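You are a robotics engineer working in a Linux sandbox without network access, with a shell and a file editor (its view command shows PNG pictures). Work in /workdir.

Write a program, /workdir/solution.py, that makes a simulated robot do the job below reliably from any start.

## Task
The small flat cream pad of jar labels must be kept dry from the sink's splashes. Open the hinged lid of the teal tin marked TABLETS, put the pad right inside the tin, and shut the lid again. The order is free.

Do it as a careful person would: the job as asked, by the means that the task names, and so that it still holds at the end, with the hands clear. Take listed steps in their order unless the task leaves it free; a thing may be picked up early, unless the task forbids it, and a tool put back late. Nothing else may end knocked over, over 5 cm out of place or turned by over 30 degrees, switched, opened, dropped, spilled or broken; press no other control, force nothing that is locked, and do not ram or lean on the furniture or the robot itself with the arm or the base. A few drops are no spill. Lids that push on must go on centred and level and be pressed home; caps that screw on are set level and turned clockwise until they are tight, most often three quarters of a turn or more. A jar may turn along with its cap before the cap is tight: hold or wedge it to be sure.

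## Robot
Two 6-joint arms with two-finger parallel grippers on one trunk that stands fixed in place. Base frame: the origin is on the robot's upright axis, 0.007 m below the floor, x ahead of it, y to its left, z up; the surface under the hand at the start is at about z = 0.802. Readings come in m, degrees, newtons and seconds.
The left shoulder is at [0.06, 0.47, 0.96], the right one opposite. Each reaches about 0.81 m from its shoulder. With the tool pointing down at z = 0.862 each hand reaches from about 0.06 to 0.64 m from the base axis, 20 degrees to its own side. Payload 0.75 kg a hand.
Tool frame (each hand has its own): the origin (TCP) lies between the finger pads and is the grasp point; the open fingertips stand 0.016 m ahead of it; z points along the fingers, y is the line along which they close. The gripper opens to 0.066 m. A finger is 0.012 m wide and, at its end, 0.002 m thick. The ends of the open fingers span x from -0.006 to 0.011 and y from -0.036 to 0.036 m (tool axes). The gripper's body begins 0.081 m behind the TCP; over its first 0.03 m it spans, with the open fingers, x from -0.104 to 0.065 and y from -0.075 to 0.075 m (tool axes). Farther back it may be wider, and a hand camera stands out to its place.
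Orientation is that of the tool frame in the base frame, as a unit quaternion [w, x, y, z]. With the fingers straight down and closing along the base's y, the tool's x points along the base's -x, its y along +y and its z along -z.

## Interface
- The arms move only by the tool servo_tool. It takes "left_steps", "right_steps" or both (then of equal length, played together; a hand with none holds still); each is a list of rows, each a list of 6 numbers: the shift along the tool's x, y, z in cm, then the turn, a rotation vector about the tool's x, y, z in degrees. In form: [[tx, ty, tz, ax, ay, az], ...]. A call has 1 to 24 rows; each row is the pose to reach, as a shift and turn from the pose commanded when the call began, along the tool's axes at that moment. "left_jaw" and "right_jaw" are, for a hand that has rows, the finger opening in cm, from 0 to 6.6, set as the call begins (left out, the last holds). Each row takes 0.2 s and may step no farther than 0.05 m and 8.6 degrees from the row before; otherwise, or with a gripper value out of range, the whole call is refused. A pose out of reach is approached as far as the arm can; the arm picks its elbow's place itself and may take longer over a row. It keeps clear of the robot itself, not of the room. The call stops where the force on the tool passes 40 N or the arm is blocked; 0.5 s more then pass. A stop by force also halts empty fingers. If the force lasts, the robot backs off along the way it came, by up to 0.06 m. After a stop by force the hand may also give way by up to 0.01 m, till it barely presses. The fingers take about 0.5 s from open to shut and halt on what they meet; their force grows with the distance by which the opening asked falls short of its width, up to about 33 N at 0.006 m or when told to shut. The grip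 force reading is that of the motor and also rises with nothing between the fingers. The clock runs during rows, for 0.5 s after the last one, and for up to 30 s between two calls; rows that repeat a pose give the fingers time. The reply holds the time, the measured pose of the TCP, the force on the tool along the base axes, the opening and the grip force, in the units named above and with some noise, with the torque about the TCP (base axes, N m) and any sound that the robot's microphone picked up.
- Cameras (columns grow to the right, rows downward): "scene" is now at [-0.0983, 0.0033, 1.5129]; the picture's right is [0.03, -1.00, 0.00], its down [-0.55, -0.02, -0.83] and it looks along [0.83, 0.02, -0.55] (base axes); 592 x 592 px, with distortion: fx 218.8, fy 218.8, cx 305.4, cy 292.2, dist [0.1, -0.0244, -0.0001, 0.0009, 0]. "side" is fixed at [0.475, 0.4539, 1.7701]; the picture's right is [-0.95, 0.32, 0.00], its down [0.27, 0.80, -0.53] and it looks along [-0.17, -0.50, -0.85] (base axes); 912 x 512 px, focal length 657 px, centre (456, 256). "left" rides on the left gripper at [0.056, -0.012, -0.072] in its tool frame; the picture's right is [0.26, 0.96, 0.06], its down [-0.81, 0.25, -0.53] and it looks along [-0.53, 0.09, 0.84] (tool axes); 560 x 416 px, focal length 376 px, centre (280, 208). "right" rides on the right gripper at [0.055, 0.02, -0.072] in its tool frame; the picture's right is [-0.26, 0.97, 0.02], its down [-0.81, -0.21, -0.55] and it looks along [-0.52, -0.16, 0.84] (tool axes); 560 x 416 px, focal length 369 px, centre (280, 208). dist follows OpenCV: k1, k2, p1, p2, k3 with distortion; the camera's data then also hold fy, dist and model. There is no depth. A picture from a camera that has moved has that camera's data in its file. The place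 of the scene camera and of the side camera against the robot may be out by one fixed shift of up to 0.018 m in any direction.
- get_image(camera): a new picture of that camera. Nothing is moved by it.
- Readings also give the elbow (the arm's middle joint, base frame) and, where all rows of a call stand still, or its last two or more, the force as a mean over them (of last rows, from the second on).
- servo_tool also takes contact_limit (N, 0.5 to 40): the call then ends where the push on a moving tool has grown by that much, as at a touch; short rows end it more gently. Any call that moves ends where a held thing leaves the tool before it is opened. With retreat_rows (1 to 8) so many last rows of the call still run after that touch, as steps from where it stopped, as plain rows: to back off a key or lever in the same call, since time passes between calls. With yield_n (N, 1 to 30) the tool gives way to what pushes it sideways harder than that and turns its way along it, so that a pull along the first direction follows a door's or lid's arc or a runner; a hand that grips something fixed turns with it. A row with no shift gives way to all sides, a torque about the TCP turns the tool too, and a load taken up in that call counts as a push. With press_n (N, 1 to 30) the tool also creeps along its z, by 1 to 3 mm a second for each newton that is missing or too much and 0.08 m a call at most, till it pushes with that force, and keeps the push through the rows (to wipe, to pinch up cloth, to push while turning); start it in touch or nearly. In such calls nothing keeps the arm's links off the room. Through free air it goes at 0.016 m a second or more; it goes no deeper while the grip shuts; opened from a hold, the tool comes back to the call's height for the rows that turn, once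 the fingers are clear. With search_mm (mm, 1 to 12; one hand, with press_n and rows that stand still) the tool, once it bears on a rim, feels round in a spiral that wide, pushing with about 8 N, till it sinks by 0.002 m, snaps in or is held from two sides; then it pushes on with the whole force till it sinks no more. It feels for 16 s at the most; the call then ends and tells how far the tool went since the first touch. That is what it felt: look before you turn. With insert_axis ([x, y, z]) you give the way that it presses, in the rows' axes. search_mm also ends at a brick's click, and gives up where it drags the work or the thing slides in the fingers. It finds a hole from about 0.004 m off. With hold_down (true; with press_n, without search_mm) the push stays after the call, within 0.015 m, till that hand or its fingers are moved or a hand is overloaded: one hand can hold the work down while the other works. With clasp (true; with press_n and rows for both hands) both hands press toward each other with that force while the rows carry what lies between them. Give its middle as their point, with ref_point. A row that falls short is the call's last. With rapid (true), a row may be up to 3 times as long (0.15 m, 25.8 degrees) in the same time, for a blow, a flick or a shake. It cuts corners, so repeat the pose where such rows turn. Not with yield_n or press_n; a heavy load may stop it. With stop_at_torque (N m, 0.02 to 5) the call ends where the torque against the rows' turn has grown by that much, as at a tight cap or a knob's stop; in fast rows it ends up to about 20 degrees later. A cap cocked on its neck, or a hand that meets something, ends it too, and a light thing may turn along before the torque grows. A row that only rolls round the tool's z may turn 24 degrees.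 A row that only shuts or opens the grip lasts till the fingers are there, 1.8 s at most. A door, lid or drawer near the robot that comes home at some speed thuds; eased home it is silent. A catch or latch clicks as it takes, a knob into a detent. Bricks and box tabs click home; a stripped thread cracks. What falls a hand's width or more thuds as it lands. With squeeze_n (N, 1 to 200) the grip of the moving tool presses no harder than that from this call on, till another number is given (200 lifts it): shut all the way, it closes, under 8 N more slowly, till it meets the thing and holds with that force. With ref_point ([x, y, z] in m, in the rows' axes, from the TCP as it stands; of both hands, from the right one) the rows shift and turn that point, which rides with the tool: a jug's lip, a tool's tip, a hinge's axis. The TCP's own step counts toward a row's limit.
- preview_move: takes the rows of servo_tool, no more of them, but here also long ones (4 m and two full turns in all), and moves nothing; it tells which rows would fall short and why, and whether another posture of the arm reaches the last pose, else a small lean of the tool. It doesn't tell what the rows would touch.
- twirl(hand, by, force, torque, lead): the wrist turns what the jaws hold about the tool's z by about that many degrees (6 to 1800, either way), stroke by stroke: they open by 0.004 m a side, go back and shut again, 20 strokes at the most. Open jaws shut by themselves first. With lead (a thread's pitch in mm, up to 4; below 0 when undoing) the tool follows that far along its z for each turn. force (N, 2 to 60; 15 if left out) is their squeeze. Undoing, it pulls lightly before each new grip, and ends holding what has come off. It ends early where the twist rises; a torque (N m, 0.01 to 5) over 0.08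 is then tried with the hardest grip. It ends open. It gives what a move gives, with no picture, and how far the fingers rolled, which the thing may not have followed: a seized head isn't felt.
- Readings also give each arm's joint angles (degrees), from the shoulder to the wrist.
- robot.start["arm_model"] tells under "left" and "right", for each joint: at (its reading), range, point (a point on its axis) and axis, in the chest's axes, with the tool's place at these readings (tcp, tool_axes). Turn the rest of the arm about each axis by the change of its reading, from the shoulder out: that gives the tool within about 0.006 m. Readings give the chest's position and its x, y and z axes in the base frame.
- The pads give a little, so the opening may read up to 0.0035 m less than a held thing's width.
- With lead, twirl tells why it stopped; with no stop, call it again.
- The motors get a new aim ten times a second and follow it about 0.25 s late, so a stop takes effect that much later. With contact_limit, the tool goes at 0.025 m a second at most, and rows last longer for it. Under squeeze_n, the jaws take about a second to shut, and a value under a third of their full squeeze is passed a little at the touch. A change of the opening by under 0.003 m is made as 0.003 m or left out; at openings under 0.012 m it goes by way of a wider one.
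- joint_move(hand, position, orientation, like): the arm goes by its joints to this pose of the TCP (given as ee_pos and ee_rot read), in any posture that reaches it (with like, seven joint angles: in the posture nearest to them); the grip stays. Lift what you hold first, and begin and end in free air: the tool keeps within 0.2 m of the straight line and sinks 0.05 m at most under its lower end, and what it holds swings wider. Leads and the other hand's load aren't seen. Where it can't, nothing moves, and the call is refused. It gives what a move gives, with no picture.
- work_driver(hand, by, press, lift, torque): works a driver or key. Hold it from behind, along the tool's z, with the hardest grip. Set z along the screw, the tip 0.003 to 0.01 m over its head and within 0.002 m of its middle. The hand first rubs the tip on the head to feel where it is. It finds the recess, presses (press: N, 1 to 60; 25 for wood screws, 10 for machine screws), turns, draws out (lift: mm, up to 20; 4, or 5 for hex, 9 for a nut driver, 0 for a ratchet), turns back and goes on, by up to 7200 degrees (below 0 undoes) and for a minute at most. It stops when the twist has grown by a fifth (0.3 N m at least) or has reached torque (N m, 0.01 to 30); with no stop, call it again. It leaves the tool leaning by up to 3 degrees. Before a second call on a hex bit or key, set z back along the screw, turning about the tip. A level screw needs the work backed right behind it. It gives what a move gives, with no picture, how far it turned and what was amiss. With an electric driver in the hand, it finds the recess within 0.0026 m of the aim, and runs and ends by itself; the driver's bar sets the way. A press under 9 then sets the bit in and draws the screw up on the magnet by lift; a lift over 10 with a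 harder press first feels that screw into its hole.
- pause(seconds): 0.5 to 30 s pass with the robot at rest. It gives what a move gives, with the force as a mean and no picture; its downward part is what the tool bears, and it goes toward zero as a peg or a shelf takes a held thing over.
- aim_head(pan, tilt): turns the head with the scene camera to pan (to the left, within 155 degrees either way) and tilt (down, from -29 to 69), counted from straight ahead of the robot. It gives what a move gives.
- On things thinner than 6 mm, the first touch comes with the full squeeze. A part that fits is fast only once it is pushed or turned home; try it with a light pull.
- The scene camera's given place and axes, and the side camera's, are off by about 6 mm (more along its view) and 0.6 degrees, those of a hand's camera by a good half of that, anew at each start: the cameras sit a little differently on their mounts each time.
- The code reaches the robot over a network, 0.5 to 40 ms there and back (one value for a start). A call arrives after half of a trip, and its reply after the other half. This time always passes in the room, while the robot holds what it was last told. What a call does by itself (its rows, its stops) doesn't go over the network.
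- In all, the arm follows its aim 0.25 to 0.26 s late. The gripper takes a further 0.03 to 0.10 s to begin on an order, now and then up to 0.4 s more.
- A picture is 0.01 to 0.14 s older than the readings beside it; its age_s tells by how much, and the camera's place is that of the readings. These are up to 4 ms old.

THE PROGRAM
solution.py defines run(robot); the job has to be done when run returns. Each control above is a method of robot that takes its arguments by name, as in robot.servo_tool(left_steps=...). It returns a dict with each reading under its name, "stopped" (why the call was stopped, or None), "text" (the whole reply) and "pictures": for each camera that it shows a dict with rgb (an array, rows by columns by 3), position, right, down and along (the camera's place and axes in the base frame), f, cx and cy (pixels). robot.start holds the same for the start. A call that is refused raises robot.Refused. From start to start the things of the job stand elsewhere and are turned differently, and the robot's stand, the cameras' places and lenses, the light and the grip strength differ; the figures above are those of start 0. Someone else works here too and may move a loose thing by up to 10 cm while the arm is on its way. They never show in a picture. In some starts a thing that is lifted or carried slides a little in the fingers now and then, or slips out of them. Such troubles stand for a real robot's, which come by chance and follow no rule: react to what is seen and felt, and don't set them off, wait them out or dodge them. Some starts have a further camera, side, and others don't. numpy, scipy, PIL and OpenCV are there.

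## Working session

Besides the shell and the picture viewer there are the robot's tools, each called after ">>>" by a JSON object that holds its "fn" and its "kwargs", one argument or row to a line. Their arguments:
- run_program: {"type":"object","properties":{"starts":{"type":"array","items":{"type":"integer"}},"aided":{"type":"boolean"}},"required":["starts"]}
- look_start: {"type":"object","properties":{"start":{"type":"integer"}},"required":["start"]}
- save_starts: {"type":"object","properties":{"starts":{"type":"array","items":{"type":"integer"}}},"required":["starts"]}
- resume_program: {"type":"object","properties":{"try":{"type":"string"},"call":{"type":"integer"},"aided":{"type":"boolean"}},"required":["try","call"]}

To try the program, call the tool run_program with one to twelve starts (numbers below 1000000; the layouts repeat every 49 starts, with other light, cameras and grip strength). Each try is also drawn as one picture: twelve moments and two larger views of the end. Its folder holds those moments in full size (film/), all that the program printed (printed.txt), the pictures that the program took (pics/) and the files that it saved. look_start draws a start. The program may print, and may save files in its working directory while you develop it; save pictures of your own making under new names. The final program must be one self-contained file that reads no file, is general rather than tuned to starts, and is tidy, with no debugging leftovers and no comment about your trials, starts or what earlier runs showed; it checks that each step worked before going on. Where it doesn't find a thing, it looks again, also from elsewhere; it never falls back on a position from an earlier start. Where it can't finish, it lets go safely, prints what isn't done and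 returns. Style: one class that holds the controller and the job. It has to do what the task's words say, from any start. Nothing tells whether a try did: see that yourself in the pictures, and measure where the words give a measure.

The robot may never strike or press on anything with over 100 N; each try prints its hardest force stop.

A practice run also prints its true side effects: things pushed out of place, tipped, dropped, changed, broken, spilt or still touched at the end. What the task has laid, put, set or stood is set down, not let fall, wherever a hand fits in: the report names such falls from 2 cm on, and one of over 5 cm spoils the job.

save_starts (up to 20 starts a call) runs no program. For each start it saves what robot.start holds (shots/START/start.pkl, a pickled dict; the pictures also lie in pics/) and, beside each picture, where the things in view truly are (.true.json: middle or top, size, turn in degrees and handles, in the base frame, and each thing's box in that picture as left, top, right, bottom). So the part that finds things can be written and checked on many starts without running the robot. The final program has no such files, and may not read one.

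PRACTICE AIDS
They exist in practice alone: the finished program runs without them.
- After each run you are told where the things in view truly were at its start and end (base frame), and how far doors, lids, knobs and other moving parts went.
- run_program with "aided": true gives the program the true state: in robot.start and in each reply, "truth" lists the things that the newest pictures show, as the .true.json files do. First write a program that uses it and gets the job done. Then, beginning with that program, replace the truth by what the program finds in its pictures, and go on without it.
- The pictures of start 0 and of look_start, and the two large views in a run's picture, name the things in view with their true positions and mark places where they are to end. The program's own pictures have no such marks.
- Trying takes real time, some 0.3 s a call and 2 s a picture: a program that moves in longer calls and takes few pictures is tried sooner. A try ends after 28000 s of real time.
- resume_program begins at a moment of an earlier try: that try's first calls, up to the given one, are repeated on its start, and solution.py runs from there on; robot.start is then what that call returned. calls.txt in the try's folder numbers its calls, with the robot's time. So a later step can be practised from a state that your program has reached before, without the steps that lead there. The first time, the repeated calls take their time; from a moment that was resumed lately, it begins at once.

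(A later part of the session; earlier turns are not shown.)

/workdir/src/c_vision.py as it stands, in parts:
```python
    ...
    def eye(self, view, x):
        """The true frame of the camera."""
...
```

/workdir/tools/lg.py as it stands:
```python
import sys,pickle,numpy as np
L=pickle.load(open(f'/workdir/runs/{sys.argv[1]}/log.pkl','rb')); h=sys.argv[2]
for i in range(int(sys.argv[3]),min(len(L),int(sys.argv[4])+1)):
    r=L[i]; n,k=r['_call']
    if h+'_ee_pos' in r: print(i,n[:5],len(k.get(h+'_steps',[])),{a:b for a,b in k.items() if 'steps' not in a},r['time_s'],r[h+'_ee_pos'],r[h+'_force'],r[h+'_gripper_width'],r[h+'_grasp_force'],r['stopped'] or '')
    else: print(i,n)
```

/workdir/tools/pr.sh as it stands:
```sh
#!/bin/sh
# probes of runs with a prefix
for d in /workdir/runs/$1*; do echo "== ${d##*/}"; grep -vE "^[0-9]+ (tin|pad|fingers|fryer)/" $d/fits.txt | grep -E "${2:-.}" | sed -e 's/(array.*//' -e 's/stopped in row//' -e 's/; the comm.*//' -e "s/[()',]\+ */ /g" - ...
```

>>> {"fn": "run_program", "kwargs": {
  "starts": [8,47,14,27,30,38],
  "aided": true
}}

```text
start 8: the program ran to its end; ended at 373 s after 247 calls; force stops 0; side effects: none; picture: runs/052_start8/film.png
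truly, at the start (base frame, m): tablets tin lid middle [0.517, -0.067, 0.968], turned to -0.0 degrees (shut 0.0, open 100.0); pad of jar labels middle [0.524, 0.116, 0.918], turned -106.0 degrees; tablets tin middle [0.516, -0.066, 0.94], turned 54.0 degrees
truly, at the end (base frame, m): tablets tin lid middle [0.511, -0.058, 0.968], turned to -0.0 degrees (shut 0.0, open 100.0); pad of jar labels middle [0.505, -0.062, 0.937], turned -99.0 degrees; tablets tin middle [0.51, -0.058, 0.94], turned 55.0 degrees
truly, parts that move: tablets tin lid turns from 0 (shut) to 100 (open) degrees: -0 at the start, -0 to 99 on the way, -0 at the end; right fryer dial turns from 0 (shut) to 240 (open) degrees: 0 at the start, 0 to 0 on the way, 0 at the end; right fryer drawer slides from 0 (shut) to 200 (open) mm: -0 at the start, -0 to -0 on the way, 0 at the end; left fryer dial turns from 0 (shut) to 240 (open) degrees: 0 at the start, 0 to 0 on the way, 0 at the end; left fryer drawer slides from 0 (shut) to 200 (open) mm: 0 at the start, 0 to 0 on the way, 0 at the end; dishwasher door turns from 0 (shut) to 88 (open) degrees: -0 at the start, -0 to -0 on the way, -0 at the end

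start 47: the program ran to its end; ended at 783 s after 406 calls; force stops 0; side effects: none; picture: runs/052_start47/film.png
truly, at the start (base frame, m): tablets tin lid middle [0.452, -0.089, 0.956], turned to -0.0 degrees (shut 0.0, open 100.0); pad of jar labels middle [0.423, 0.13, 0.906], turned -8.0 degrees; tablets tin middle [0.451, -0.089, 0.928], turned 55.0 degrees; left fryer dial middle [0.6, 0.162, 1.15], turned to 0.0 degrees (shut 0.0, open 240.0); right fryer dial middle [0.599, -0.013, 1.15], turned to 0.0 degrees (shut 0.0, open 240.0); left fryer drawer middle [0.642, 0.162, 0.979], slid to 0.0 (shut 0.0, open 0.2); right fryer drawer middle [0.641, -0.013, 0.979], slid to 0.0 (shut 0.0, open 0.2)
truly, at the end (base frame, m): tablets tin lid middle [0.447, -0.08, 0.956], turned to -0.0 degrees (shut 0.0, open 100.0); pad of jar labels middle [0.446, -0.083, 0.925], turned 88.0 degrees; tablets tin middle [0.446, -0.08, 0.928], turned 55.0 degrees
truly, parts that move: tablets tin lid turns from 0 (shut) to 100 (open) degrees: -0 at the start, -0 to 99.3 on the way, -0 at the end; left fryer dial turns from 0 (shut) to 240 (open) degrees: 0 at the start, 0 to 0 on the way, 0 at the end; right fryer dial turns from 0 (shut) to 240 (open) degrees: 0 at the start, 0 to 0 on the way, 0 at the end; left fryer drawer slides from 0 (shut) to 200 (open) mm: 0 at the start, 0 to 0 on the way, 0 at the end; right fryer drawer slides from 0 (shut) to 200 (open) mm: 0 at the start, 0 to 0 on the way, 0 at the end; dishwasher door turns from 0 (shut) to 88 (open) degrees: -0 at the start, -0 to -0 on the way, -0 at the end
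Trouble: the pad isn't between the fingers.
Trouble: the pad isn't between the fingers.
Trouble: the pad isn't between the fingers.
Trouble: the pad isn't between the fingers.
Trouble: the pad isn't between the fingers.
Trouble: the pad isn't where it was seen.

start 14: the program ran to its end; ended at 634 s after 349 calls; force stops 0; side effects: label pad is still touched; label pad was dropped, not set down; picture: runs/052_start14/film.png
truly, at the start (base frame, m): tablets tin lid middle [0.477, 0.004, 0.96], turned to -0.0 degrees (shut 0.0, open 100.0); pad of jar labels middle [0.562, 0.2, 0.909], turned 171.0 degrees; tablets tin middle [0.476, 0.005, 0.931], turned 24.0 degrees; right fryer dial middle [0.635, 0.086, 1.153], turned to 0.0 degrees (shut 0.0, open 240.0); left fryer dial middle [0.641, 0.261, 1.153], turned to 0.0 degrees (shut 0.0, open 240.0); washing-up bowl middle [0.519, -0.666, 0.87], turned -92.0 degrees
truly, at the end (base frame, m): tablets tin lid middle [0.468, 0.071, 1.014], turned to 97.7 degrees (shut 0.0, open 100.0); pad of jar labels middle [0.163, 0.024, 0.082], turned -171.0 degrees; tablets tin middle [0.485, 0.006, 0.931], turned 15.0 degrees; left fryer dial middle [0.641, 0.261, 1.153], turned to 0.0 degrees (shut 0.0, open 240.0)
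truly, parts that move: tablets tin lid turns from 0 (shut) to 100 (open) degrees: -0 at the start, -0 to 97.7 on the way, 97.7 at the end; right fryer dial turns from 0 (shut) to 240 (open) degrees: 0 at the start, 0 to 0 on the way, 0 at the end; left fryer dial turns from 0 (shut) to 240 (open) degrees: 0 at the start, 0 to 0 on the way, 0 at the end; right fryer drawer slides from 0 (shut) to 200 (open) mm: 0 at the start, 0 to 0 on the way, 0 at the end; left fryer drawer slides from 0 (shut) to 200 (open) mm: 0 at the start, 0 to 0 on the way, 0 at the end; hot tap turns from 0 (shut) to 80 (open) degrees: 0 at the start, 0 to 0 on the way, 0 at the end; dishwasher door turns from 0 (shut) to 88 (open) degrees: -0 at the start, -0 to -0 on the way, -0 at the end
Trouble: the right arm found no free way.
Trouble: the pad isn't between the fingers.
Trouble: the right arm found no free way.
Trouble: the pad wasn't found.
Trouble: no hand can slide the pad.
Trouble: no hand can slide the pad.
Trouble: no hand can slide the pad.
Trouble: no hand can slide the pad.
Not done: the pad isn't in the tin.

start 27: the program ran to its end; ended at 386 s after 252 calls; force stops 0; side effects: none; picture: runs/052_start27/film.png
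truly, at the start (base frame, m): tablets tin lid middle [0.529, -0.09, 0.972], turned to -0.0 degrees (shut 0.0, open 100.0); pad of jar labels middle [0.497, 0.12, 0.921], turned 154.0 degrees; tablets tin middle [0.528, -0.09, 0.943], turned 71.0 degrees; right fryer dial middle [0.65, -0.011, 1.166], turned to 0.0 degrees (shut 0.0, open 240.0)
truly, at the end (base frame, m): tablets tin lid middle [0.524, -0.086, 0.972], turned to -0.0 degrees (shut 0.0, open 100.0); pad of jar labels middle [0.524, -0.084, 0.94], turned -79.0 degrees; tablets tin middle [0.523, -0.086, 0.943], turned 75.0 degrees
truly, parts that move: tablets tin lid turns from 0 (shut) to 100 (open) degrees: -0 at the start, -0 to 98.9 on the way, -0 at the end; right fryer dial turns from 0 (shut) to 240 (open) degrees: 0 at the start, 0 to 0 on the way, 0 at the end; right fryer drawer slides from 0 (shut) to 200 (open) mm: 0 at the start, 0 to 0 on the way, 0 at the end; left fryer dial turns from 0 (shut) to 240 (open) degrees: 0 at the start, 0 to 0 on the way, 0 at the end; left fryer drawer slides from 0 (shut) to 200 (open) mm: 0 at the start, 0 to 0 on the way, 0 at the end; dishwasher door turns from 0 (shut) to 88 (open) degrees: -0 at the start, -0 to -0 on the way, -0 at the end; hot tap turns from 0 (shut) to 80 (open) degrees: 0 at the start, 0 to 0 on the way, 0 at the end
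Trouble: no hand can release the catch.

start 30: the program ran to its end; ended at 202 s after 98 calls; force stops 0; side effects: none; picture: runs/052_start30/film.png
truly, at the start (base frame, m): tablets tin lid middle [0.372, -0.086, 0.974], turned to 8.2 degrees (shut 0.0, open 100.0); pad of jar labels middle [0.416, 0.078, 0.915], turned 52.0 degrees; tablets tin middle [0.372, -0.086, 0.937], turned 97.0 degrees; dishwasher tablet middle [0.348, -0.089, 0.923], turned -168.0 degrees; dishwasher tablet middle [0.401, -0.129, 0.923], turned -168.0 degrees; dishwasher tablet middle [0.397, -0.082, 0.923], turned -168.0 degrees; right fryer dial middle [0.563, -0.042, 1.16], turned to 0.0 degrees (shut 0.0, open 240.0); right fryer drawer middle [0.605, -0.039, 0.989], slid to 0.0 (shut 0.0, open 0.2); left fryer dial middle [0.549, 0.133, 1.16], turned to 0.0 degrees (shut 0.0, open 240.0)
truly, at the end (base frame, m): tablets tin lid middle [0.374, -0.086, 0.966], turned to -0.0 degrees (shut 0.0, open 100.0); pad of jar labels middle [0.373, -0.071, 0.934], turned 72.0 degrees; tablets tin middle [0.373, -0.086, 0.937], turned 97.0 degrees; dishwasher tablet middle [0.402, -0.129, 0.923], turned -168.0 degrees; left fryer dial middle [0.549, 0.133, 1.16], turned to 0.0 degrees (shut 0.0, open 240.0); dishwasher tablet middle [0.349, -0.089, 0.923], turned -167.0 degrees
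truly, parts that move: tablets tin lid turns from 0 (shut) to 100 (open) degrees: 8.2 at the start, -0 to 98.7 on the way, -0 at the end; right fryer dial turns from 0 (shut) to 240 (open) degrees: 0 at the start, 0 to 0 on the way, 0 at the end; right fryer drawer slides from 0 (shut) to 200 (open) mm: 0 at the start, 0 to 0 on the way, 0 at the end; left fryer dial turns from 0 (shut) to 240 (open) degrees: 0 at the start, 0 to 0 on the way, 0 at the end; left fryer drawer slides from 0 (shut) to 200 (open) mm: 0 at the start, 0 to 0 on the way, 0 at the end; dishwasher door turns from 0 (shut) to 88 (open) degrees: -0 at the start, -0 to -0 on the way, -0 at the end
Trouble: the pad isn't where it was seen.

start 38: the program ran to its end; ended at 207 s after 103 calls; force stops 0; side effects: none; picture: runs/052_start38/film.png
truly, at the start (base frame, m): tablets tin lid middle [0.538, -0.031, 0.98], turned to 14.2 degrees (shut 0.0, open 100.0); pad of jar labels middle [0.433, 0.03, 0.915], turned 55.0 degrees; tablets tin middle [0.537, -0.029, 0.937], turned -139.0 degrees; left fryer dial middle [0.489, 0.254, 1.159], turned to 0.0 degrees (shut 0.0, open 240.0); left fryer drawer middle [0.522, 0.281, 0.988], slid to 0.0 (shut 0.0, open 0.2); dishwasher tablet middle [0.485, -0.04, 0.923], turned -48.0 degrees; dishwasher tablet middle [0.515, -0.079, 0.923], turned -50.0 degrees; dishwasher tablet middle [0.52, -0.011, 0.923], turned -45.0 degrees; dishwasher tablet middle [0.553, -0.047, 0.923], turned -44.0 degrees; right fryer dial middle [0.6, 0.118, 1.159], turned to 0.0 degrees (shut 0.0, open 240.0); air fryer middle [0.649, 0.272, 1.064], turned -51.0 degrees; dishwasher tablet middle [0.557, 0.018, 0.923], turned -44.0 degrees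; dishwasher tablet middle [0.59, -0.017, 0.923], turned -50.0 degrees
truly, at the end (base frame, m): tablets tin lid middle [0.542, -0.028, 0.965], turned to -0.0 degrees (shut 0.0, open 100.0); pad of jar labels middle [0.534, -0.053, 0.934], turned 37.0 degrees; tablets tin middle [0.543, -0.029, 0.937], turned -139.0 degrees; left fryer dial middle [0.489, 0.254, 1.159], turned to 0.0 degrees (shut 0.0, open 240.0); left fryer drawer middle [0.522, 0.281, 0.988], slid to 0.0 (shut 0.0, open 0.2)
truly, parts that move: tablets tin lid turns from 0 (shut) to 100 (open) degrees: 14.2 at the start, -0 to 100 on the way, -0 at the end; left fryer dial turns from 0 (shut) to 240 (open) degrees: 0 at the start, 0 to 0 on the way, 0 at the end; left fryer drawer slides from 0 (shut) to 200 (open) mm: 0 at the start, 0 to 0 on the way, 0 at the end; right fryer dial turns from 0 (shut) to 240 (open) degrees: 0 at the start, 0 to 0 on the way, 0 at the end; right fryer drawer slides from 0 (shut) to 200 (open) mm: 0 at the start, 0 to 0 on the way, 0 at the end; dishwasher door turns from 0 (shut) to 88 (open) degrees: -0 at the start, -0 to -0 on the way, -0 at the end
Trouble: the pad isn't between the fingers.
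```

```bash
cd /workdir && tools/pr.sh 052_start47 'TROUBLE|relay|put the|down|grip|lay |slid|drag ' | sed 's/| tin.*//' | tr '\n' ';'; echo; tools/pr.sh 052_start14 'TROUBLE|relay|put the|down|grip|lay |slid|inside' | sed 's/| tin.*//' | tr '\n' ';'; echo; tools/pr.sh 052_start38 'TROUBLE|relay|put the|down|grip|lay |slid|inside' | sed 's/| tin.*//' | tr '\n' ';'; grep -h "put the" runs/052_start{47,14,38}/fits.txt
```

```text
== 052_start47;50 drag -2 1.0 { left : array [ 2. 0.27 -1.6 1.1 -1. 0. ] right : array [ 2. 0.27 -1.6 0.7 1. 0. ] };117 drag -2 1.0 { left : array [ 2. 0.27 -1.6 1.1 -1. 0. ] right : array [ 2. 0.27 -1.6 0.7 1. 0. ] };138 relay -38 -4 left [-0.225 0.0252 -2.4293 -0.2332 -0.3396 -0.0014];149 down l -1 -0 -1 F 4 -0 6 w 65.9 ;151 grip l -1 -3 -1 F -8 1 2 w 0.0 ;151 TROUBLE the pad isn t between the fingers;161 relay -38 -4 left [-0.2245 0.0053 -2.5273 -0.2306 -0.4095 0.001 ];171 down l 0 -0 -2 F 3 -1 6 w 65.9 ;173 grip l 0 -0 -3 F -1 -2 5 w 54.0 ;180 lay l 1 -0 0 F 4 -3 7 w 54.0 ;199 put the pad into the tin right [-39 -3] ;212 down r 0 -0 1 F -4 9 10 w 65.9 ;214 grip r 2 0 1 F -3 11 10 w 54.3 ;217 TROUBLE the pad isn t between the fingers;226 put the pad into the tin right [-39 -3] ;239 down r -0 -1 1 F -1 2 5 w 65.9 ;241 grip r 1 0 1 F -3 8 8 w 54.2 ;244 TROUBLE the pad isn t between the fingers;254 put the pad into the tin right [-39 -4] ;267 down r 0 1 1 F -0 5 9 w 65.7 ;269 grip r -1 1 1 F 1 -3 4 w 54.3 ;272 TROUBLE the pad isn t between the fingers;282 put the pad into the tin right [-39 -3] ;295 down r -0 1 1 F -3 4 9 w 65.9 ;297 grip r -0 2 1 F -3 11 8 w 54.3 ;300 TROUBLE the pad isn t between the fingers;309 put the pad into the tin right [-39 -4] ;319 TROUBLE the pad isn t where it was seen;329 relay -14 -4 left [-0.225 0.0632 0.981 0.223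 0.2171 0.0004];338 down l -0 -0 -2 F 3 -2 6 w 65.9 ;340 grip l -0 -1 -4 F 9 -3 8 w 54.2 ;347 lay l -0 1 0 F 5 -2 7 w 54.2 ;352 put the pad into the tin right [-39 -4] ;365 down r 0 0 1 F -1 6 7 w 65.9 ;367 grip r 0 1 1 F 3 -10 3 w 54.3 ;375 lay r 0 1 1 F 1 3 5 w 54.0 ;
== 052_start14;8 inside False [189. 207. 6.];144 relay -20 -11 left [-0.225 -0.0529 -2.6927 -0.6577 -0.6987 0.0189];158 down l 1 1 0 F 2 2 7 w 65.6 ;160 grip l 3 -1 0 F -2 -3 5 w 54.4 ;168 lay l 1 -0 2 F 2 0 6 w 54.4 ;186 put the pad into the tin right [-20 -7] ;201 down r 1 -2 1 F 12 -9 5 w 65.6 ;203 grip r -1 -2 1 F -1 2 6 w 54.4 ;205 TROUBLE the right arm found no free way;215 inside False [164. 100. 6.];215 put the pad into the tin right [-17 -5] ;227 down r -0 1 1 F -2 -0 6 w 66.0 ;229 grip r -2 0 1 F 1 -0 5 w 54.4 ;233 TROUBLE the pad isn t between the fingers;241 inside False [164. 109. 6.];241 put the pad into the tin right [-17 -5] ;256 down r 0 2 1 F -1 -1 8 w 65.6 ;258 grip r -0 2 1 F -7 5 8 w 54.4 ;260 TROUBLE the right arm found no free way;289 TROUBLE the pad wasn t found;309 inside False [43. 88. 41.];309 relay -67 -57 left [-0.2244 -0.0444 -2.6756 0.0273 -0.9065 0.0209];309 slide the pad left [-67 -158] ;309 TROUBLE no hand can slide the pad;321 inside False [44. 88. 40.];321 relay -65 -57 left [-0.2247 -0.0598 -2.7506 0.83 -0.9352 0.0194];321 slide the pad left [-68 -159] ;321 TROUBLE no hand can slide the pad;333 inside False [44. 89. 39.];333 relay -65 -57 left [-0.2249 -0.0841 -2.8854 0.6203 -0.931 0.02 ];333 slide the pad left [-68 -159] ;333 TROUBLE no hand can slide the pad;346 inside False [45. 86. 38.];346 relay -67 -57 left [-0.2246 -0.0796 -2.8332 0.4316 -0.9011 0.0222];346 slide the pad left [-74 -161] ;346 TROUBLE no hand can slide the pad;
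== 052_start38;8 inside False [148. 84. 6.];8 relay -19 -29 right [-0.225 -0.0608 -0.1763 -1. 0.5269 -0.028 ];21 put the pad into the tin right [-84 -23] ;34 down r 1 -1 5 F 3 0 10 w 65.4 ;36 grip r -0 -2 4 F 3 -4 12 w 54.3 ;39 TROUBLE the pad isn t between the fingers;47 inside False [179. 72. 6.];47 put the pad into the tin right [-59 -5] ;59 down r 2 -1 4 F 1 -4 10 w 66.0 ;61 grip r -1 -2 4 F -0 -9 10 w 54.4 ;71 lay r 0 -1 2 F 1 -3 7 w 54.2 ;78 inside True [43. 63. 26.];199 put the pad into the tin right [-39, -3] (array([ 0.513 , -0.567 , -0.0004,  0.    ,  0.0056, -0.0914, -0.001 ,  0.2657, -0.5828]),)
226 put the pad into the tin right [-39, -3] (array([ 0.2758,  0.5222, -0.0004,  0.0001,  0.0019,  3.1222,  0.0435, -0.2883,  0.012 ]),)
254 put the pad into the tin right [-39, -4] (array([ 0.3116,  0.5466, -0.0002, -0.0001,  0.0091,  3.0133,  0.0101, -0.2626,  0.6545]),)
282 put the pad into the tin right [-39, -3] (array([-0.325 ,  0.7221, -0.003 ,  0.0007,  0.0036,  2.1649,  0.1319, -0.1726,  0.3736]),)
309 put the pad into the tin right [-39, -4] (array([ 0.6301,  0.5649, -0.0001,  0.0002, -0.0007,  3.0975,  0.0839, -0.2835, -0.7158]),)
352 put the pad into the tin right [-39, -4] (array([-0.7522,  0.7767, -0.0006,  0.0006, -0.0012,  2.1345,  0.1658, -0.1506,  0.3085]),)
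186 put the pad into the tin right [-20, -7] (array([ 0.448 , -0.9367,  0.0219, -0.0013, -0.0123, -1.2797, -0.2975,  0.0807, -0.2716]),)
215 put the pad into the tin right [-17, -5] (array([-0.8315,  0.9309, -0.0048,  0.0006,  0.0024,  2.0611,  0.2295, -0.1644,  0.9825]),)
241 put the pad into the tin right [-17, -5] (array([-1.    ,  0.8747, -0.0051,  0.001 ,  0.0044,  2.089 ,  0.1938, -0.1823, -0.0774]),)
21 put the pad into the tin right [-84, -23] (array([-0.262 ,  0.7216, -0.0245, -0.0085,  0.0158, -1.6093,  0.1958, -0.2287,  0.8676]),)
47 put the pad into the tin right [-59, -5] (array([-0.3113,  0.7289, -0.0191, -0.009 ,  0.0214, -1.6212,  0.2072, -0.2161, -0.1699]),)
```

```bash
cd /workdir && python3 tools/lg.py 052_start47 right 209 217 | grep servo;python3 tools/lg.py 052_start47 right 239 244 | grep servo; python3 tools/lg.py 052_start47 left 146 151 | grep servo;  grep -E "^(14[0-9]|15[0-9]|20[0-9]|21[0-9]|22[0-6]) (pad|tin)/" runs/052_start47/fits.txt | cut -c1-140; python3 tools/lg.py 052_start14 right 256 275 | grep servo
```

```text
210 servo 1 {} 351.0 [0.3826, 0.0872, 0.9281] [2.1, 4.7, 6.1] 0.0659 0.1 
211 servo 3 {} 352.1 [0.3831, 0.0865, 0.9199] [1.3, 9.7, 10.1] 0.0659 0.0 
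213 servo 6 {'squeeze_n': 12, 'right_jaw': 0} 354.5 [0.385, 0.0858, 0.9199] [3.3, 10.9, 10.1] 0.0543 11.9 
215 servo 2 {} 355.5 [0.3836, 0.0842, 0.9284] [0.7, -1.3, -9.1] 0.0543 12.3 
216 servo 4 {} 357.0 [0.371, 0.0822, 0.9677] [-1.2, -3.0, -9.5] 0.0543 12.0 
217 servo 24 {} 363.7 [0.3554, 0.0811, 1.109] [1.9, 6.6, 3.9] 0.0242 0.0 stopped in row 8 (right hand): the held thing left the tool; the commanded pose is now the measured one
240 servo 6 {'squeeze_n': 12, 'right_jaw': 0} 416.6 [0.3571, 0.0851, 0.9164] [2.4, 8.3, 7.5] 0.0542 12.4 
242 servo 2 {} 417.6 [0.3574, 0.0842, 0.9291] [-0.2, -0.4, -10.1] 0.0542 12.4 
243 servo 4 {} 419.0 [0.3465, 0.0791, 0.9626] [0.4, -0.9, -8.4] 0.0542 12.2 
244 servo 24 {} 423.6 [0.3661, 0.0726, 1.024] [-2.6, -8.0, -3.6] 0.0245 0.0 stopped in row 4 (right hand): the held thing left the tool; the commanded pose is now the measured one
147 servo 1 {} 217.7 [0.4203, 0.1288, 0.9354] [-11.7, 13.2, -3.3] 0.0659 0.0 
148 servo 2 {} 218.7 [0.4188, 0.1294, 0.9267] [3.1, -2.7, 6.1] 0.0659 0.0 
150 servo 6 {'squeeze_n': 12, 'left_jaw': 0} 222.9 [0.4175, 0.1276, 0.9259] [-5.9, 5.5, 1.5] 0.0 16.0 
142 tin/left [0.53, 0.53, 0.53] at 0.448 -0.075 -34 z0 0.906 lid 6.7 rel [-1. -3. -1.] S0
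142 pad/left [1.0] at 0.422 0.132 172 z0 0.906 lid 6.6 poise [-0.  0. -0.] rel [2. 6. 0.] S2
144 pad/left [1.0] at 0.422 0.132 172 z0 0.906 lid 6.7 poise [-0.  0. -0.] rel [ 1. -1.  2.] S2
146 pad/left [1.0] at 0.422 0.132 172 z0 0.906 lid 6.7 poise [-0.  0. -0.] rel [1. 0. 0.] S1
156 tin/scene [0.95] at 0.447 -0.077 -34 z0 0.905 lid 6.7 S0
156 pad/scene [0.36, 0.38, 0.36] at 0.423 0.133 172 z0 0.905 lid 6.7 poise [-0.  0. -0.] S0
156 pad/scene [1.0] at 0.422 0.111 171 z0 0.906 lid 6.7 poise [ 0. -0.  0.] S0
158 tin/right [0.77, 0.77, 0.77] at 0.447 -0.077 -34 z0 0.905 lid 6.6 rel [ 0. -1. -0.] S0
158 tin/right [0.77, 0.78] at 0.447 -0.077 -34 z0 0.905 lid 6.5 rel [-0.  0. -0.] S0
202 tin/right [0.8, 0.8, 0.81] at 0.448 -0.080 -34 z0 0.905 lid 99.8 rel [-0. -3. -1.] S1
205 tin/right [0.91] at 0.448 -0.079 -34 z0 0.905 lid 99.7 rel [-3. -0.  1.] S1
205 pad/right [1.0] at 0.379 0.091 -146 z0 0.905 lid 99.7 poise [ 1. -0.  0.] rel [ 3. -2.  0.] S0
207 pad/right [1.0] at 0.379 0.091 -146 z0 0.905 lid 99.7 poise [ 1. -0.  0.] rel [ 2. -1. -1.] S0
209 pad/right [0.99] at 0.381 0.092 -146 z0 0.905 lid 99.7 poise [ 1. -0.  0.] rel [ 1.  0. -0.] S1
221 tin/scene [0.94] at 0.448 -0.076 -34 z0 0.905 lid 99.7 S0
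221 pad/scene [0.42, 0.42, 0.42] at 0.378 0.094 -146 z0 0.905 lid 99.7 poise [ 1. -0.  0.] S1
221 pad/scene [1.0] at 0.360 0.094 35 z0 0.905 lid 99.7 poise [ 0. -0. -0.] S0
223 tin/right [0.85, 0.84, 0.85] at 0.447 -0.076 -34 z0 0.905 lid 99.6 rel [2. 2. 0.] S0
226 tin/left [0.66, 0.7, 0.7] at 0.448 -0.077 -35 z0 0.905 lid 99.7 rel [-3.  2. -1.] S0
226 pad/left [0.98] at 0.359 0.094 36 z0 0.905 lid 99.7 poise [-0. -0.  0.] rel [ 2. -2. -0.] S0
257 servo 6 {'squeeze_n': 12, 'right_jaw': 0} 424.2 [0.3788, 0.1122, 0.9247] [3.3, 8.1, 7.8] 0.0544 9.7 
259 servo 2 {} 425.2 [0.3767, 0.1103, 0.9331] [1.6, 0.8, -7.0] 0.0544 10.3 
260 servo 4 {} 426.5 [0.3607, 0.1051, 0.9629] [6.4, 17.1, -3.7] 0.0552 0.0 
261 servo 3 {'squeeze_n': 200, 'right_jaw': 6.6} 437.3 [0.3596, 0.1034, 0.964] [2.1, 2.4, -5.2] 0.066 0.1 
262 servo 24 {} 443.8 [0.2459, -0.4248, 1.1417] [-7.2, -2.3, -12.7] 0.066 0.1 
263 servo 2 {} 444.8 [0.2488, -0.4548, 1.1565] [-7.0, -0.4, -13.7] 0.066 0.0 
270 servo 0 {} 452.5 [0.249, -0.4548, 1.1568] [-7.8, 0.6, -12.9] 0.066 0.0 
272 servo 0 {} 454.0 [0.249, -0.4548, 1.1568] [-7.6, -0.1, -12.9] 0.066 0.1 
274 servo 0 {} 456.9 [0.249, -0.4548, 1.1568] [-7.8, 0.9, -13.2] 0.066 0.0 
```

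View /workdir/runs/052_start14/film.png

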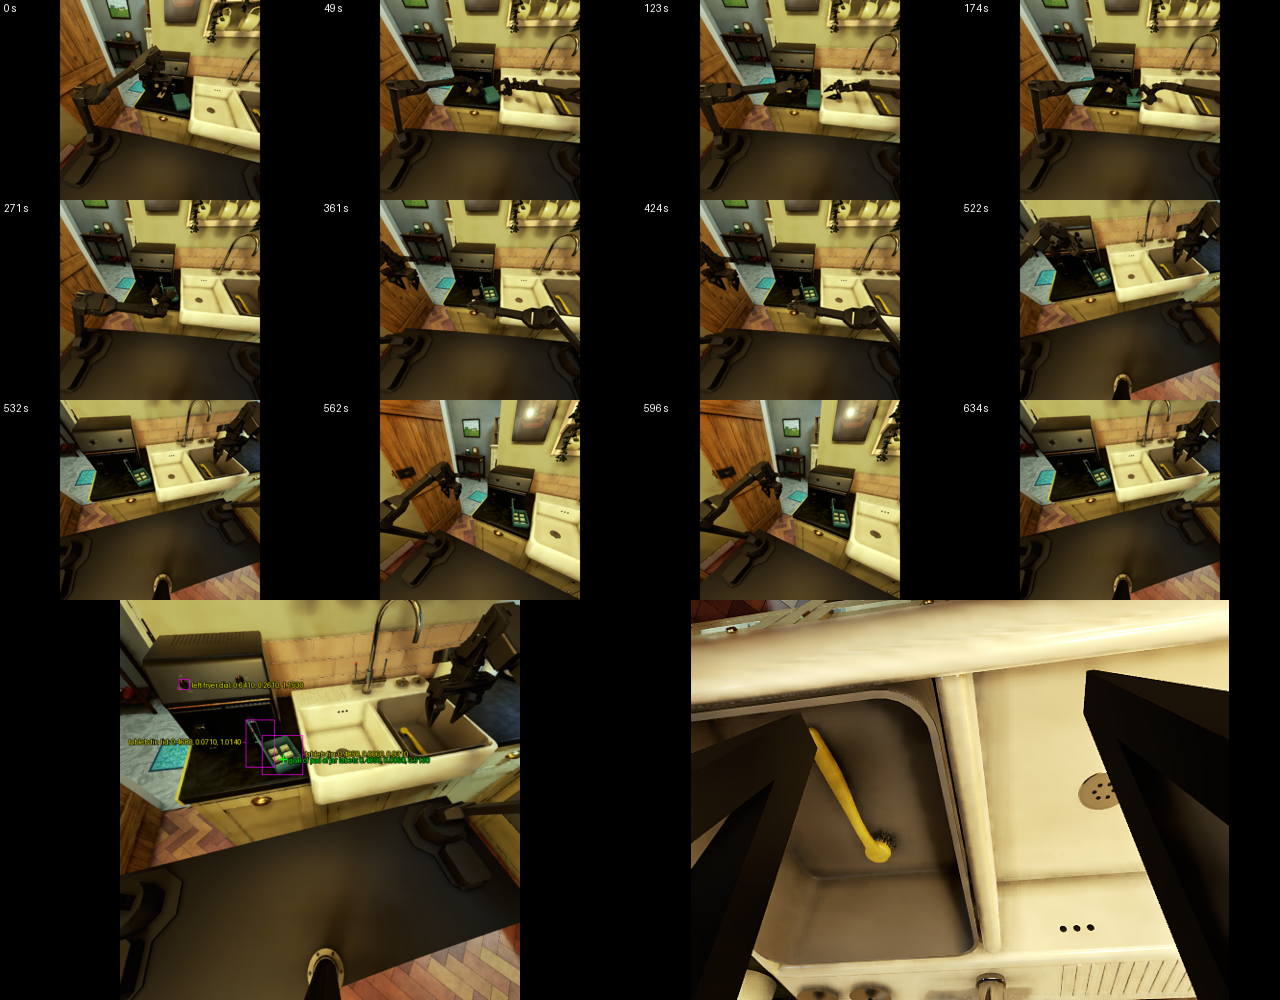

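```bash
cd /workdir && cat > tools/carries.py <<'EOF'
import pickle,glob,sys
for d in sorted(sum((glob.glob(f'runs/{p}*') for p in sys.argv[1:]),[])):
    try: L=pickle.load(open(d+'/log.pkl','rb'))
    except Exception: continue
    h=None
    for i,r in enumerate(L[1:],1):
        n,k=r['_call']
        if n!='servo_tool': continue
        for a in ('left','right'):
            if 0.05<r[a+'_gripper_width']<0.056 and k.get(a+'_jaw',9)<5.5: h=a; out=[]
        if h:
            if k.get(h+'_jaw',0)>5.6 or r[h+'_gripper_width']<0.05:
                lost=r[h+'_gripper_width']<0.05
                print(d[5:].replace('_start',':'),h[0],' '.join(out),f'LOST {r[h+"_gripper_width"]*1e3:.0f}/{r[h+"_grasp_force"]} {(r["stopped"] or "")[8:17]}' if lost else ''); h=None
            else: out.append('%.0f'%r[h+'_grasp_force']+('(%.1f)'%(r[h+'_gripper_width']*1e3) if abs(r[h+'_gripper_width']-.0543)>.0004 else ''))
EOF
python3 tools/carries.py 039 04 05
```

```text
039:37 l 0(50.4) 0(50.4) 0(50.4) 0(50.4) 0(50.4) 0(50.4) LOST 32/6.6 
042:0 l 9 10 10 10 10 10 
042:10 l 12 12 11 11 11 11 
042:11 l 9 10 9 10 10 9 10 
042:12 l 11 11 11 11 11 12 11 
042:13 l 11 10 10 LOST 26/0.0 in row 19
042:14 l 10 10 10 10 10 10 10 10 
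042:15 l 9 10 9 LOST 27/0.0 in row 1 
042:15 l 9 10 10 10 10 10 10 
042:3 l 10 10 10 10 10 10 10 
042:7 r 9 10 9 10 10 10 10 
042:9 l 12 12 12 12 12 12 12 12 
048:10 l 11 10 10 11 11 10 
048:13 l 10 11 10 10 11 10 10 
048:6 l 10 10 11 11 10 10 
051:42 l 12 12 12 11 12 12 11 12 12 
051:47 l 12 12 12 12 12 11 11 12 
051:5 r 10 10 10 10 10 10 10 
051:8 r 10 9 10 10 10 9 9 10 
052:14 l 10 10 10 10 10 10 10 
052:14 r 10 10 10 LOST 0/25.4 in row 1 
052:14 r 10 9 LOST 33/0.0 in row 4 
052:14 r 10 10 0(55.2) 
052:27 l 10 10 10 10 10 10 10 
052:27 r 10 10 9 10 10 10 10 10 
052:30 l 10 10 9 10 10 10 10 10 10 
052:38 r 11 11 11 LOST 17/0.0 in row 7 
052:38 r 10 10 10 12 11 12 11 12 11 
052:47 l 12 12 12 12 13 12 
052:47 r 12 12 12 LOST 24/0.0 in row 8 
052:47 r 12 12 12 LOST 24/0.0 in row 4 
052:47 r 12 12 12 LOST 11/0.2 in row 8 
052:47 r 12 12 12 LOST 8/0.1 in row 6 
052:47 l 13 12 12 13 13 12 
052:47 r 12 12 12 11 12 12 13 
052:8 l 10 10 10 9 10 10 10 
052:8 r 10 9 10 10 9 10 10 
```

```bash
cd /workdir && sed -n 212,218p runs/052_start47/calls.txt && cat > solution.py <<'EOF'
import numpy as np
from scipy.spatial.transform import Rotation
def run(robot):
    r=robot.start; h='right'
    def show(r):
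        p=robot.get_image(camera=h); t=[t for t in p['truth'] if 'pad' in t['name']]
        print(r['time_s'],r[h+'_ee_pos'],r[h+'_gripper_width'],r[h+'_grasp_force'],t and (t[0]['centre'],t[0]['yaw'],t[0].get('tilt')),r['stopped'] or '')
    show(r)
    q=r[h+'_ee_rot']; up=Rotation.from_quat(q[1:]+q[:1]).inv().apply([0,0,1])
    for d,n in ((1.5,2),(2,2),(0,10),(0,20),(4,2),(-4,2),(4,2),(-4,2),(0,20)):
        r=robot.servo_tool(right_steps=[[*(up*d*(i+1)/n),0,0,0] for i in range(n)]); show(r)
        if r[h+'_gripper_width']<.04: break
EOF
```

```text
212 352.1 s get_image
213 354.5 s servo_tool
214 354.5 s get_image
215 355.5 s servo_tool
216 357.0 s servo_tool
217 363.7 s servo_tool
218 365.6 s servo_tool
```

>>> {"fn": "resume_program", "kwargs": {
  "try": "052_start47",
  "call": 213,
  "aided": true
}}

```text
start 47: the program ran to its end; ended at 372 s after 19 calls; force stops 0; side effects: label pad is still touched; picture: runs/053_start47/film.png
truly, at the start (base frame, m): tablets tin lid middle [0.452, -0.089, 0.956], turned to -0.0 degrees (shut 0.0, open 100.0); pad of jar labels middle [0.423, 0.13, 0.906], turned -8.0 degrees; tablets tin middle [0.451, -0.089, 0.928], turned 55.0 degrees; left fryer dial middle [0.6, 0.162, 1.15], turned to 0.0 degrees (shut 0.0, open 240.0); right fryer dial middle [0.599, -0.013, 1.15], turned to 0.0 degrees (shut 0.0, open 240.0); left fryer drawer middle [0.642, 0.162, 0.979], slid to 0.0 (shut 0.0, open 0.2); right fryer drawer middle [0.641, -0.013, 0.979], slid to 0.0 (shut 0.0, open 0.2)
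truly, at the end (base frame, m): tablets tin lid middle [0.39, -0.04, 1.01], turned to 99.3 degrees (shut 0.0, open 100.0); pad of jar labels middle [0.38, 0.089, 0.93], turned 33.0 degrees; tablets tin middle [0.446, -0.08, 0.928], turned 55.0 degrees; left fryer drawer middle [0.642, 0.162, 0.979], slid to 0.0 (shut 0.0, open 0.2); right fryer drawer middle [0.641, -0.013, 0.979], slid to 0.0 (shut 0.0, open 0.2); left fryer dial middle [0.6, 0.162, 1.15], turned to 0.0 degrees (shut 0.0, open 240.0); right fryer dial middle [0.599, -0.013, 1.15], turned to 0.0 degrees (shut 0.0, open 240.0); air fryer middle [0.735, 0.074, 1.055], turned -90.0 degrees
truly, parts that move: tablets tin lid turns from 0 (shut) to 100 (open) degrees: -0 at the start, -0 to 99.3 on the way, 99.3 at the end; left fryer dial turns from 0 (shut) to 240 (open) degrees: 0 at the start, 0 to 0 on the way, 0 at the end; right fryer dial turns from 0 (shut) to 240 (open) degrees: 0 at the start, 0 to 0 on the way, 0 at the end; left fryer drawer slides from 0 (shut) to 200 (open) mm: 0 at the start, 0 to 0 on the way, 0 at the end; right fryer drawer slides from 0 (shut) to 200 (open) mm: 0 at the start, 0 to 0 on the way, 0 at the end; dishwasher door turns from 0 (shut) to 88 (open) degrees: -0 at the start, -0 to -0 on the way, -0 at the end
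354.5 [0.385, 0.086, 0.9199] 0.0543 12.2 ([0.381, 0.088, 0.906], 33.0, 0) 
355.5 [0.3835, 0.0834, 0.92] 0.0543 12.0 ([0.379, 0.085, 0.906], 33.0, 0) 
356.5 [0.3835, 0.0843, 0.9364] 0.0543 12.4 ([0.379, 0.086, 0.922], 33.0, 1) 
359.1 [0.3834, 0.0842, 0.9365] 0.0543 12.0 ([0.379, 0.086, 0.922], 33.0, 1) 
363.6 [0.3834, 0.0842, 0.9365] 0.0543 12.7 ([0.379, 0.086, 0.922], 33.0, 1) 
364.6 [0.3844, 0.0855, 0.9797] 0.0543 12.0 ([0.38, 0.087, 0.966], 33.0, 1) 
365.6 [0.3837, 0.086, 0.9438] 0.0543 12.1 ([0.38, 0.088, 0.929], 33.0, 0) 
366.6 [0.3839, 0.085, 0.9777] 0.0543 12.3 ([0.38, 0.087, 0.964], 33.0, 1) 
367.6 [0.3839, 0.0867, 0.9445] 0.0543 12.2 ([0.38, 0.089, 0.93], 33.0, 0) 
372.2 [0.3839, 0.0867, 0.944] 0.0543 12.0 ([0.38, 0.089, 0.93], 33.0, 0)
```

```bash
cd /workdir && python3 - <<'EOF'
import pickle,numpy as np
L=pickle.load(open('runs/052_start47/log.pkl','rb'))
rows=np.round(L[217]['_call'][1]['right_steps'],3)[:12]; print(rows[:9]); print(L[217]['text'][-200:])
open('solution.py','w').write('''
import numpy as np
from scipy.spatial.transform import Rotation as R
rows=np.array(%s)
def T(r):
    M=np.eye(4); M[:3,3]=r[:3]; M[:3,:3]=R.from_rotvec(r[3:],degrees=True).as_matrix(); return M
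def run(robot):
    r=robot.start; h='right'; last=np.eye(4)
    def show(r):
        p=robot.get_image(camera=h); t=[t for t in p['truth'] if 'pad' in t['name']]
        print(r['time_s'],r[h+'_ee_pos'],r[h+'_gripper_width'],r[h+'_grasp_force'],t and (t[0]['centre'],t[0]['yaw'],t[0].get('tilt')),r['stopped'] or '')
    show(r)
    for i in range(0,12,2):
        Ms=[np.linalg.inv(last)@T(a) for a in rows[i:i+2]]; last=T(rows[i+1])
        r=robot.servo_tool(right_steps=[[*M[:3,3],*R.from_matrix(M[:3,:3]).as_rotvec(degrees=True)] for M in Ms]); show(r)
        if r[h+'_gripper_width']<.04: break
'''%rows.tolist())
EOF
```

```text
[[ -0.981   0.094  -1.596  -0.861  -1.581   0.393]
 [ -1.918   0.137  -3.193  -1.691  -3.134   0.8  ]
 [ -2.814   0.151  -4.813  -2.522  -4.682   1.208]
 [ -3.669   0.136  -6.455  -3.354  -6.226   1.617]
 [ -4.482   0.093  -8.116  -4.187  -7.765   2.028]
 [ -5.252   0.021  -9.796  -5.02   -9.3     2.439]
 [ -5.98   -0.081 -11.492  -5.854 -10.831   2.851]
 [ -6.664  -0.211 -13.203  -6.689 -12.358   3.265]
 [ -6.823  -1.853 -12.814  -6.141 -10.922  -0.734]]
601]
chest axes: [[1.0, 0.0, 0.0], [0.0, 1.0, 0.0], [0.0, 0.0, 1.0]]
head pan, tilt: [5.1, 45.0]
stopped in row 8 (right hand): the held thing left the tool; the commanded pose is now the measured one
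```

>>> {"fn": "resume_program", "kwargs": {
  "try": "052_start47",
  "call": 216,
  "aided": true
}}

```text
start 47: the program ran to its end; ended at 358 s after 3 calls; force stops 0; side effects: none; picture: runs/054_start47/film.png
truly, at the start (base frame, m): tablets tin lid middle [0.452, -0.089, 0.956], turned to -0.0 degrees (shut 0.0, open 100.0); pad of jar labels middle [0.423, 0.13, 0.906], turned -8.0 degrees; tablets tin middle [0.451, -0.089, 0.928], turned 55.0 degrees; left fryer dial middle [0.6, 0.162, 1.15], turned to 0.0 degrees (shut 0.0, open 240.0); right fryer dial middle [0.599, -0.013, 1.15], turned to 0.0 degrees (shut 0.0, open 240.0); left fryer drawer middle [0.642, 0.162, 0.979], slid to 0.0 (shut 0.0, open 0.2); right fryer drawer middle [0.641, -0.013, 0.979], slid to 0.0 (shut 0.0, open 0.2)
truly, at the end (base frame, m): tablets tin lid middle [0.39, -0.04, 1.01], turned to 99.3 degrees (shut 0.0, open 100.0); pad of jar labels middle [0.368, 0.084, 0.906], turned 33.0 degrees; tablets tin middle [0.446, -0.08, 0.928], turned 55.0 degrees; dishwasher tablet middle [0.455, -0.025, 0.914], turned 145.0 degrees; dishwasher tablet middle [0.426, -0.066, 0.914], turned 150.0 degrees; dishwasher tablet middle [0.398, -0.106, 0.914], turned 145.0 degrees; dishwasher tablet middle [0.467, -0.094, 0.914], turned 149.0 degrees; dishwasher tablet middle [0.439, -0.131, 0.914], turned 150.0 degrees; left fryer drawer middle [0.642, 0.162, 0.979], slid to 0.0 (shut 0.0, open 0.2); right fryer drawer middle [0.641, -0.013, 0.979], slid to 0.0 (shut 0.0, open 0.2); left fryer dial middle [0.6, 0.162, 1.15], turned to 0.0 degrees (shut 0.0, open 240.0); right fryer dial middle [0.599, -0.013, 1.15], turned to 0.0 degrees (shut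 0.0, open 240.0); air fryer middle [0.735, 0.074, 1.055], turned -90.0 degrees
truly, parts that move: tablets tin lid turns from 0 (shut) to 100 (open) degrees: -0 at the start, -0 to 99.3 on the way, 99.3 at the end; left fryer dial turns from 0 (shut) to 240 (open) degrees: 0 at the start, 0 to 0 on the way, 0 at the end; right fryer dial turns from 0 (shut) to 240 (open) degrees: 0 at the start, 0 to 0 on the way, 0 at the end; left fryer drawer slides from 0 (shut) to 200 (open) mm: 0 at the start, 0 to 0 on the way, 0 at the end; right fryer drawer slides from 0 (shut) to 200 (open) mm: 0 at the start, 0 to 0 on the way, 0 at the end; dishwasher door turns from 0 (shut) to 88 (open) degrees: -0 at the start, -0 to -0 on the way, -0 at the end
356.9 [0.3714, 0.0818, 0.9662] 0.0496 0.1 ([0.368, 0.084, 0.906], 33.0, 0) 
358.1 [0.3714, 0.0832, 0.9723] 0.0237 0.2 ([0.368, 0.084, 0.906], 33.0, 0) stopped in row 1 (right hand): the held thing left the tool; the commanded pose is now the measured one
```

```bash
cd /workdir && cat > /tmp/mkr.py <<'EOF'
import pickle,numpy as np,sys
L=pickle.load(open('runs/052_start47/log.pkl','rb'))
calls=[np.round(L[i]['_call'][1]['right_steps'],3).tolist() for i in (215,216,217)]
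calls[2]=calls[2][:8]
open('solution.py','w').write('''
calls=%s
def run(robot):
    r=robot.start; h='right'
    def show(r):
        p=robot.get_image(camera=h); t=[t for t in p['truth'] if 'pad' in t['name']]
        print(r['time_s'],r[h+'_ee_pos'],r[h+'_gripper_width'],r[h+'_grasp_force'],t and (t[0]['centre'],t[0]['yaw'],t[0].get('tilt')),r['stopped'] or '')
    show(robot.servo_tool(right_steps=[[0]*6]*2,%s))
    for c in calls+[[[-a for a in r] for r in calls[2]],calls[2]]:
        r=robot.servo_tool(right_steps=c); show(r)
        if r[h+'_gripper_width']<.04: break
'''%(calls,sys.argv[1]))
EOF
python3 /tmp/mkr.py "right_jaw=0,squeeze_n=25"
```

```text
(no output)
```

>>> {"fn": "resume_program", "kwargs": {
  "try": "052_start47",
  "call": 213,
  "aided": true
}}

```text
start 47: the program ran to its end; ended at 364 s after 12 calls; force stops 0; side effects: none; picture: runs/055_start47/film.png
truly, at the start (base frame, m): tablets tin lid middle [0.452, -0.089, 0.956], turned to -0.0 degrees (shut 0.0, open 100.0); pad of jar labels middle [0.423, 0.13, 0.906], turned -8.0 degrees; tablets tin middle [0.451, -0.089, 0.928], turned 55.0 degrees; left fryer dial middle [0.6, 0.162, 1.15], turned to 0.0 degrees (shut 0.0, open 240.0); right fryer dial middle [0.599, -0.013, 1.15], turned to 0.0 degrees (shut 0.0, open 240.0); left fryer drawer middle [0.642, 0.162, 0.979], slid to 0.0 (shut 0.0, open 0.2); right fryer drawer middle [0.641, -0.013, 0.979], slid to 0.0 (shut 0.0, open 0.2)
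truly, at the end (base frame, m): tablets tin lid middle [0.39, -0.04, 1.01], turned to 99.3 degrees (shut 0.0, open 100.0); pad of jar labels middle [0.376, 0.118, 0.906], turned 34.0 degrees; tablets tin middle [0.446, -0.08, 0.928], turned 55.0 degrees; dishwasher tablet middle [0.455, -0.025, 0.914], turned 145.0 degrees; dishwasher tablet middle [0.426, -0.066, 0.914], turned 150.0 degrees; dishwasher tablet middle [0.398, -0.106, 0.914], turned 145.0 degrees; dishwasher tablet middle [0.467, -0.094, 0.914], turned 149.0 degrees; left fryer dial middle [0.6, 0.162, 1.15], turned to 0.0 degrees (shut 0.0, open 240.0); left fryer drawer middle [0.642, 0.162, 0.979], slid to 0.0 (shut 0.0, open 0.2); dishwasher tablet middle [0.439, -0.131, 0.914], turned 150.0 degrees; right fryer dial middle [0.599, -0.013, 1.15], turned to 0.0 degrees (shut 0.0, open 240.0); right fryer drawer middle [0.641, -0.013, 0.979], slid to 0.0 (shut 0.0, open 0.2); air fryer middle [0.735, 0.074, 1.055], turned -90.0 degrees
truly, parts that move: tablets tin lid turns from 0 (shut) to 100 (open) degrees: -0 at the start, -0 to 99.3 on the way, 99.3 at the end; left fryer dial turns from 0 (shut) to 240 (open) degrees: 0 at the start, 0 to 0 on the way, 0 at the end; right fryer dial turns from 0 (shut) to 240 (open) degrees: 0 at the start, 0 to 0 on the way, 0 at the end; left fryer drawer slides from 0 (shut) to 200 (open) mm: 0 at the start, 0 to 0 on the way, 0 at the end; right fryer drawer slides from 0 (shut) to 200 (open) mm: 0 at the start, 0 to 0 on the way, 0 at the end; dishwasher door turns from 0 (shut) to 88 (open) degrees: -0 at the start, -0 to -0 on the way, -0 at the end
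355.4 [0.3851, 0.0861, 0.9199] 0.054 19.9 ([0.381, 0.088, 0.906], 33.0, 0) 
356.4 [0.3847, 0.0856, 0.9286] 0.054 19.9 ([0.381, 0.087, 0.915], 33.0, 0) 
358.0 [0.3725, 0.082, 0.9655] 0.054 20.4 ([0.368, 0.084, 0.953], 33.0, 0) 
360.2 [0.354, 0.0785, 1.1124] 0.054 20.3 ([0.351, 0.084, 1.1], 34.0, 14) 
362.4 [0.3792, 0.1137, 1.0121] 0.054 20.2 ([0.377, 0.119, 1.003], 34.0, 4) 
363.8 [0.3782, 0.115, 1.0132] 0.0 15.2 ([0.376, 0.118, 0.906], 34.0, 0) stopped in row 2 (right hand): the held thing left the tool; the commanded pose is now the measured one
```

```bash
cd /workdir && sed -i 's/for c in calls+\[\[\[-a for a in r\] for r in calls\[2\]\],calls\[2\]\]:/for c in calls+[[[0,0,s*(i+1),0,0,0] for i in range(5)] for s in (1,-1)*4]:/' /tmp/mkr.py && python3 /tmp/mkr.py "right_jaw=5.1,squeeze_n=200"
```

```text
(no output)
```

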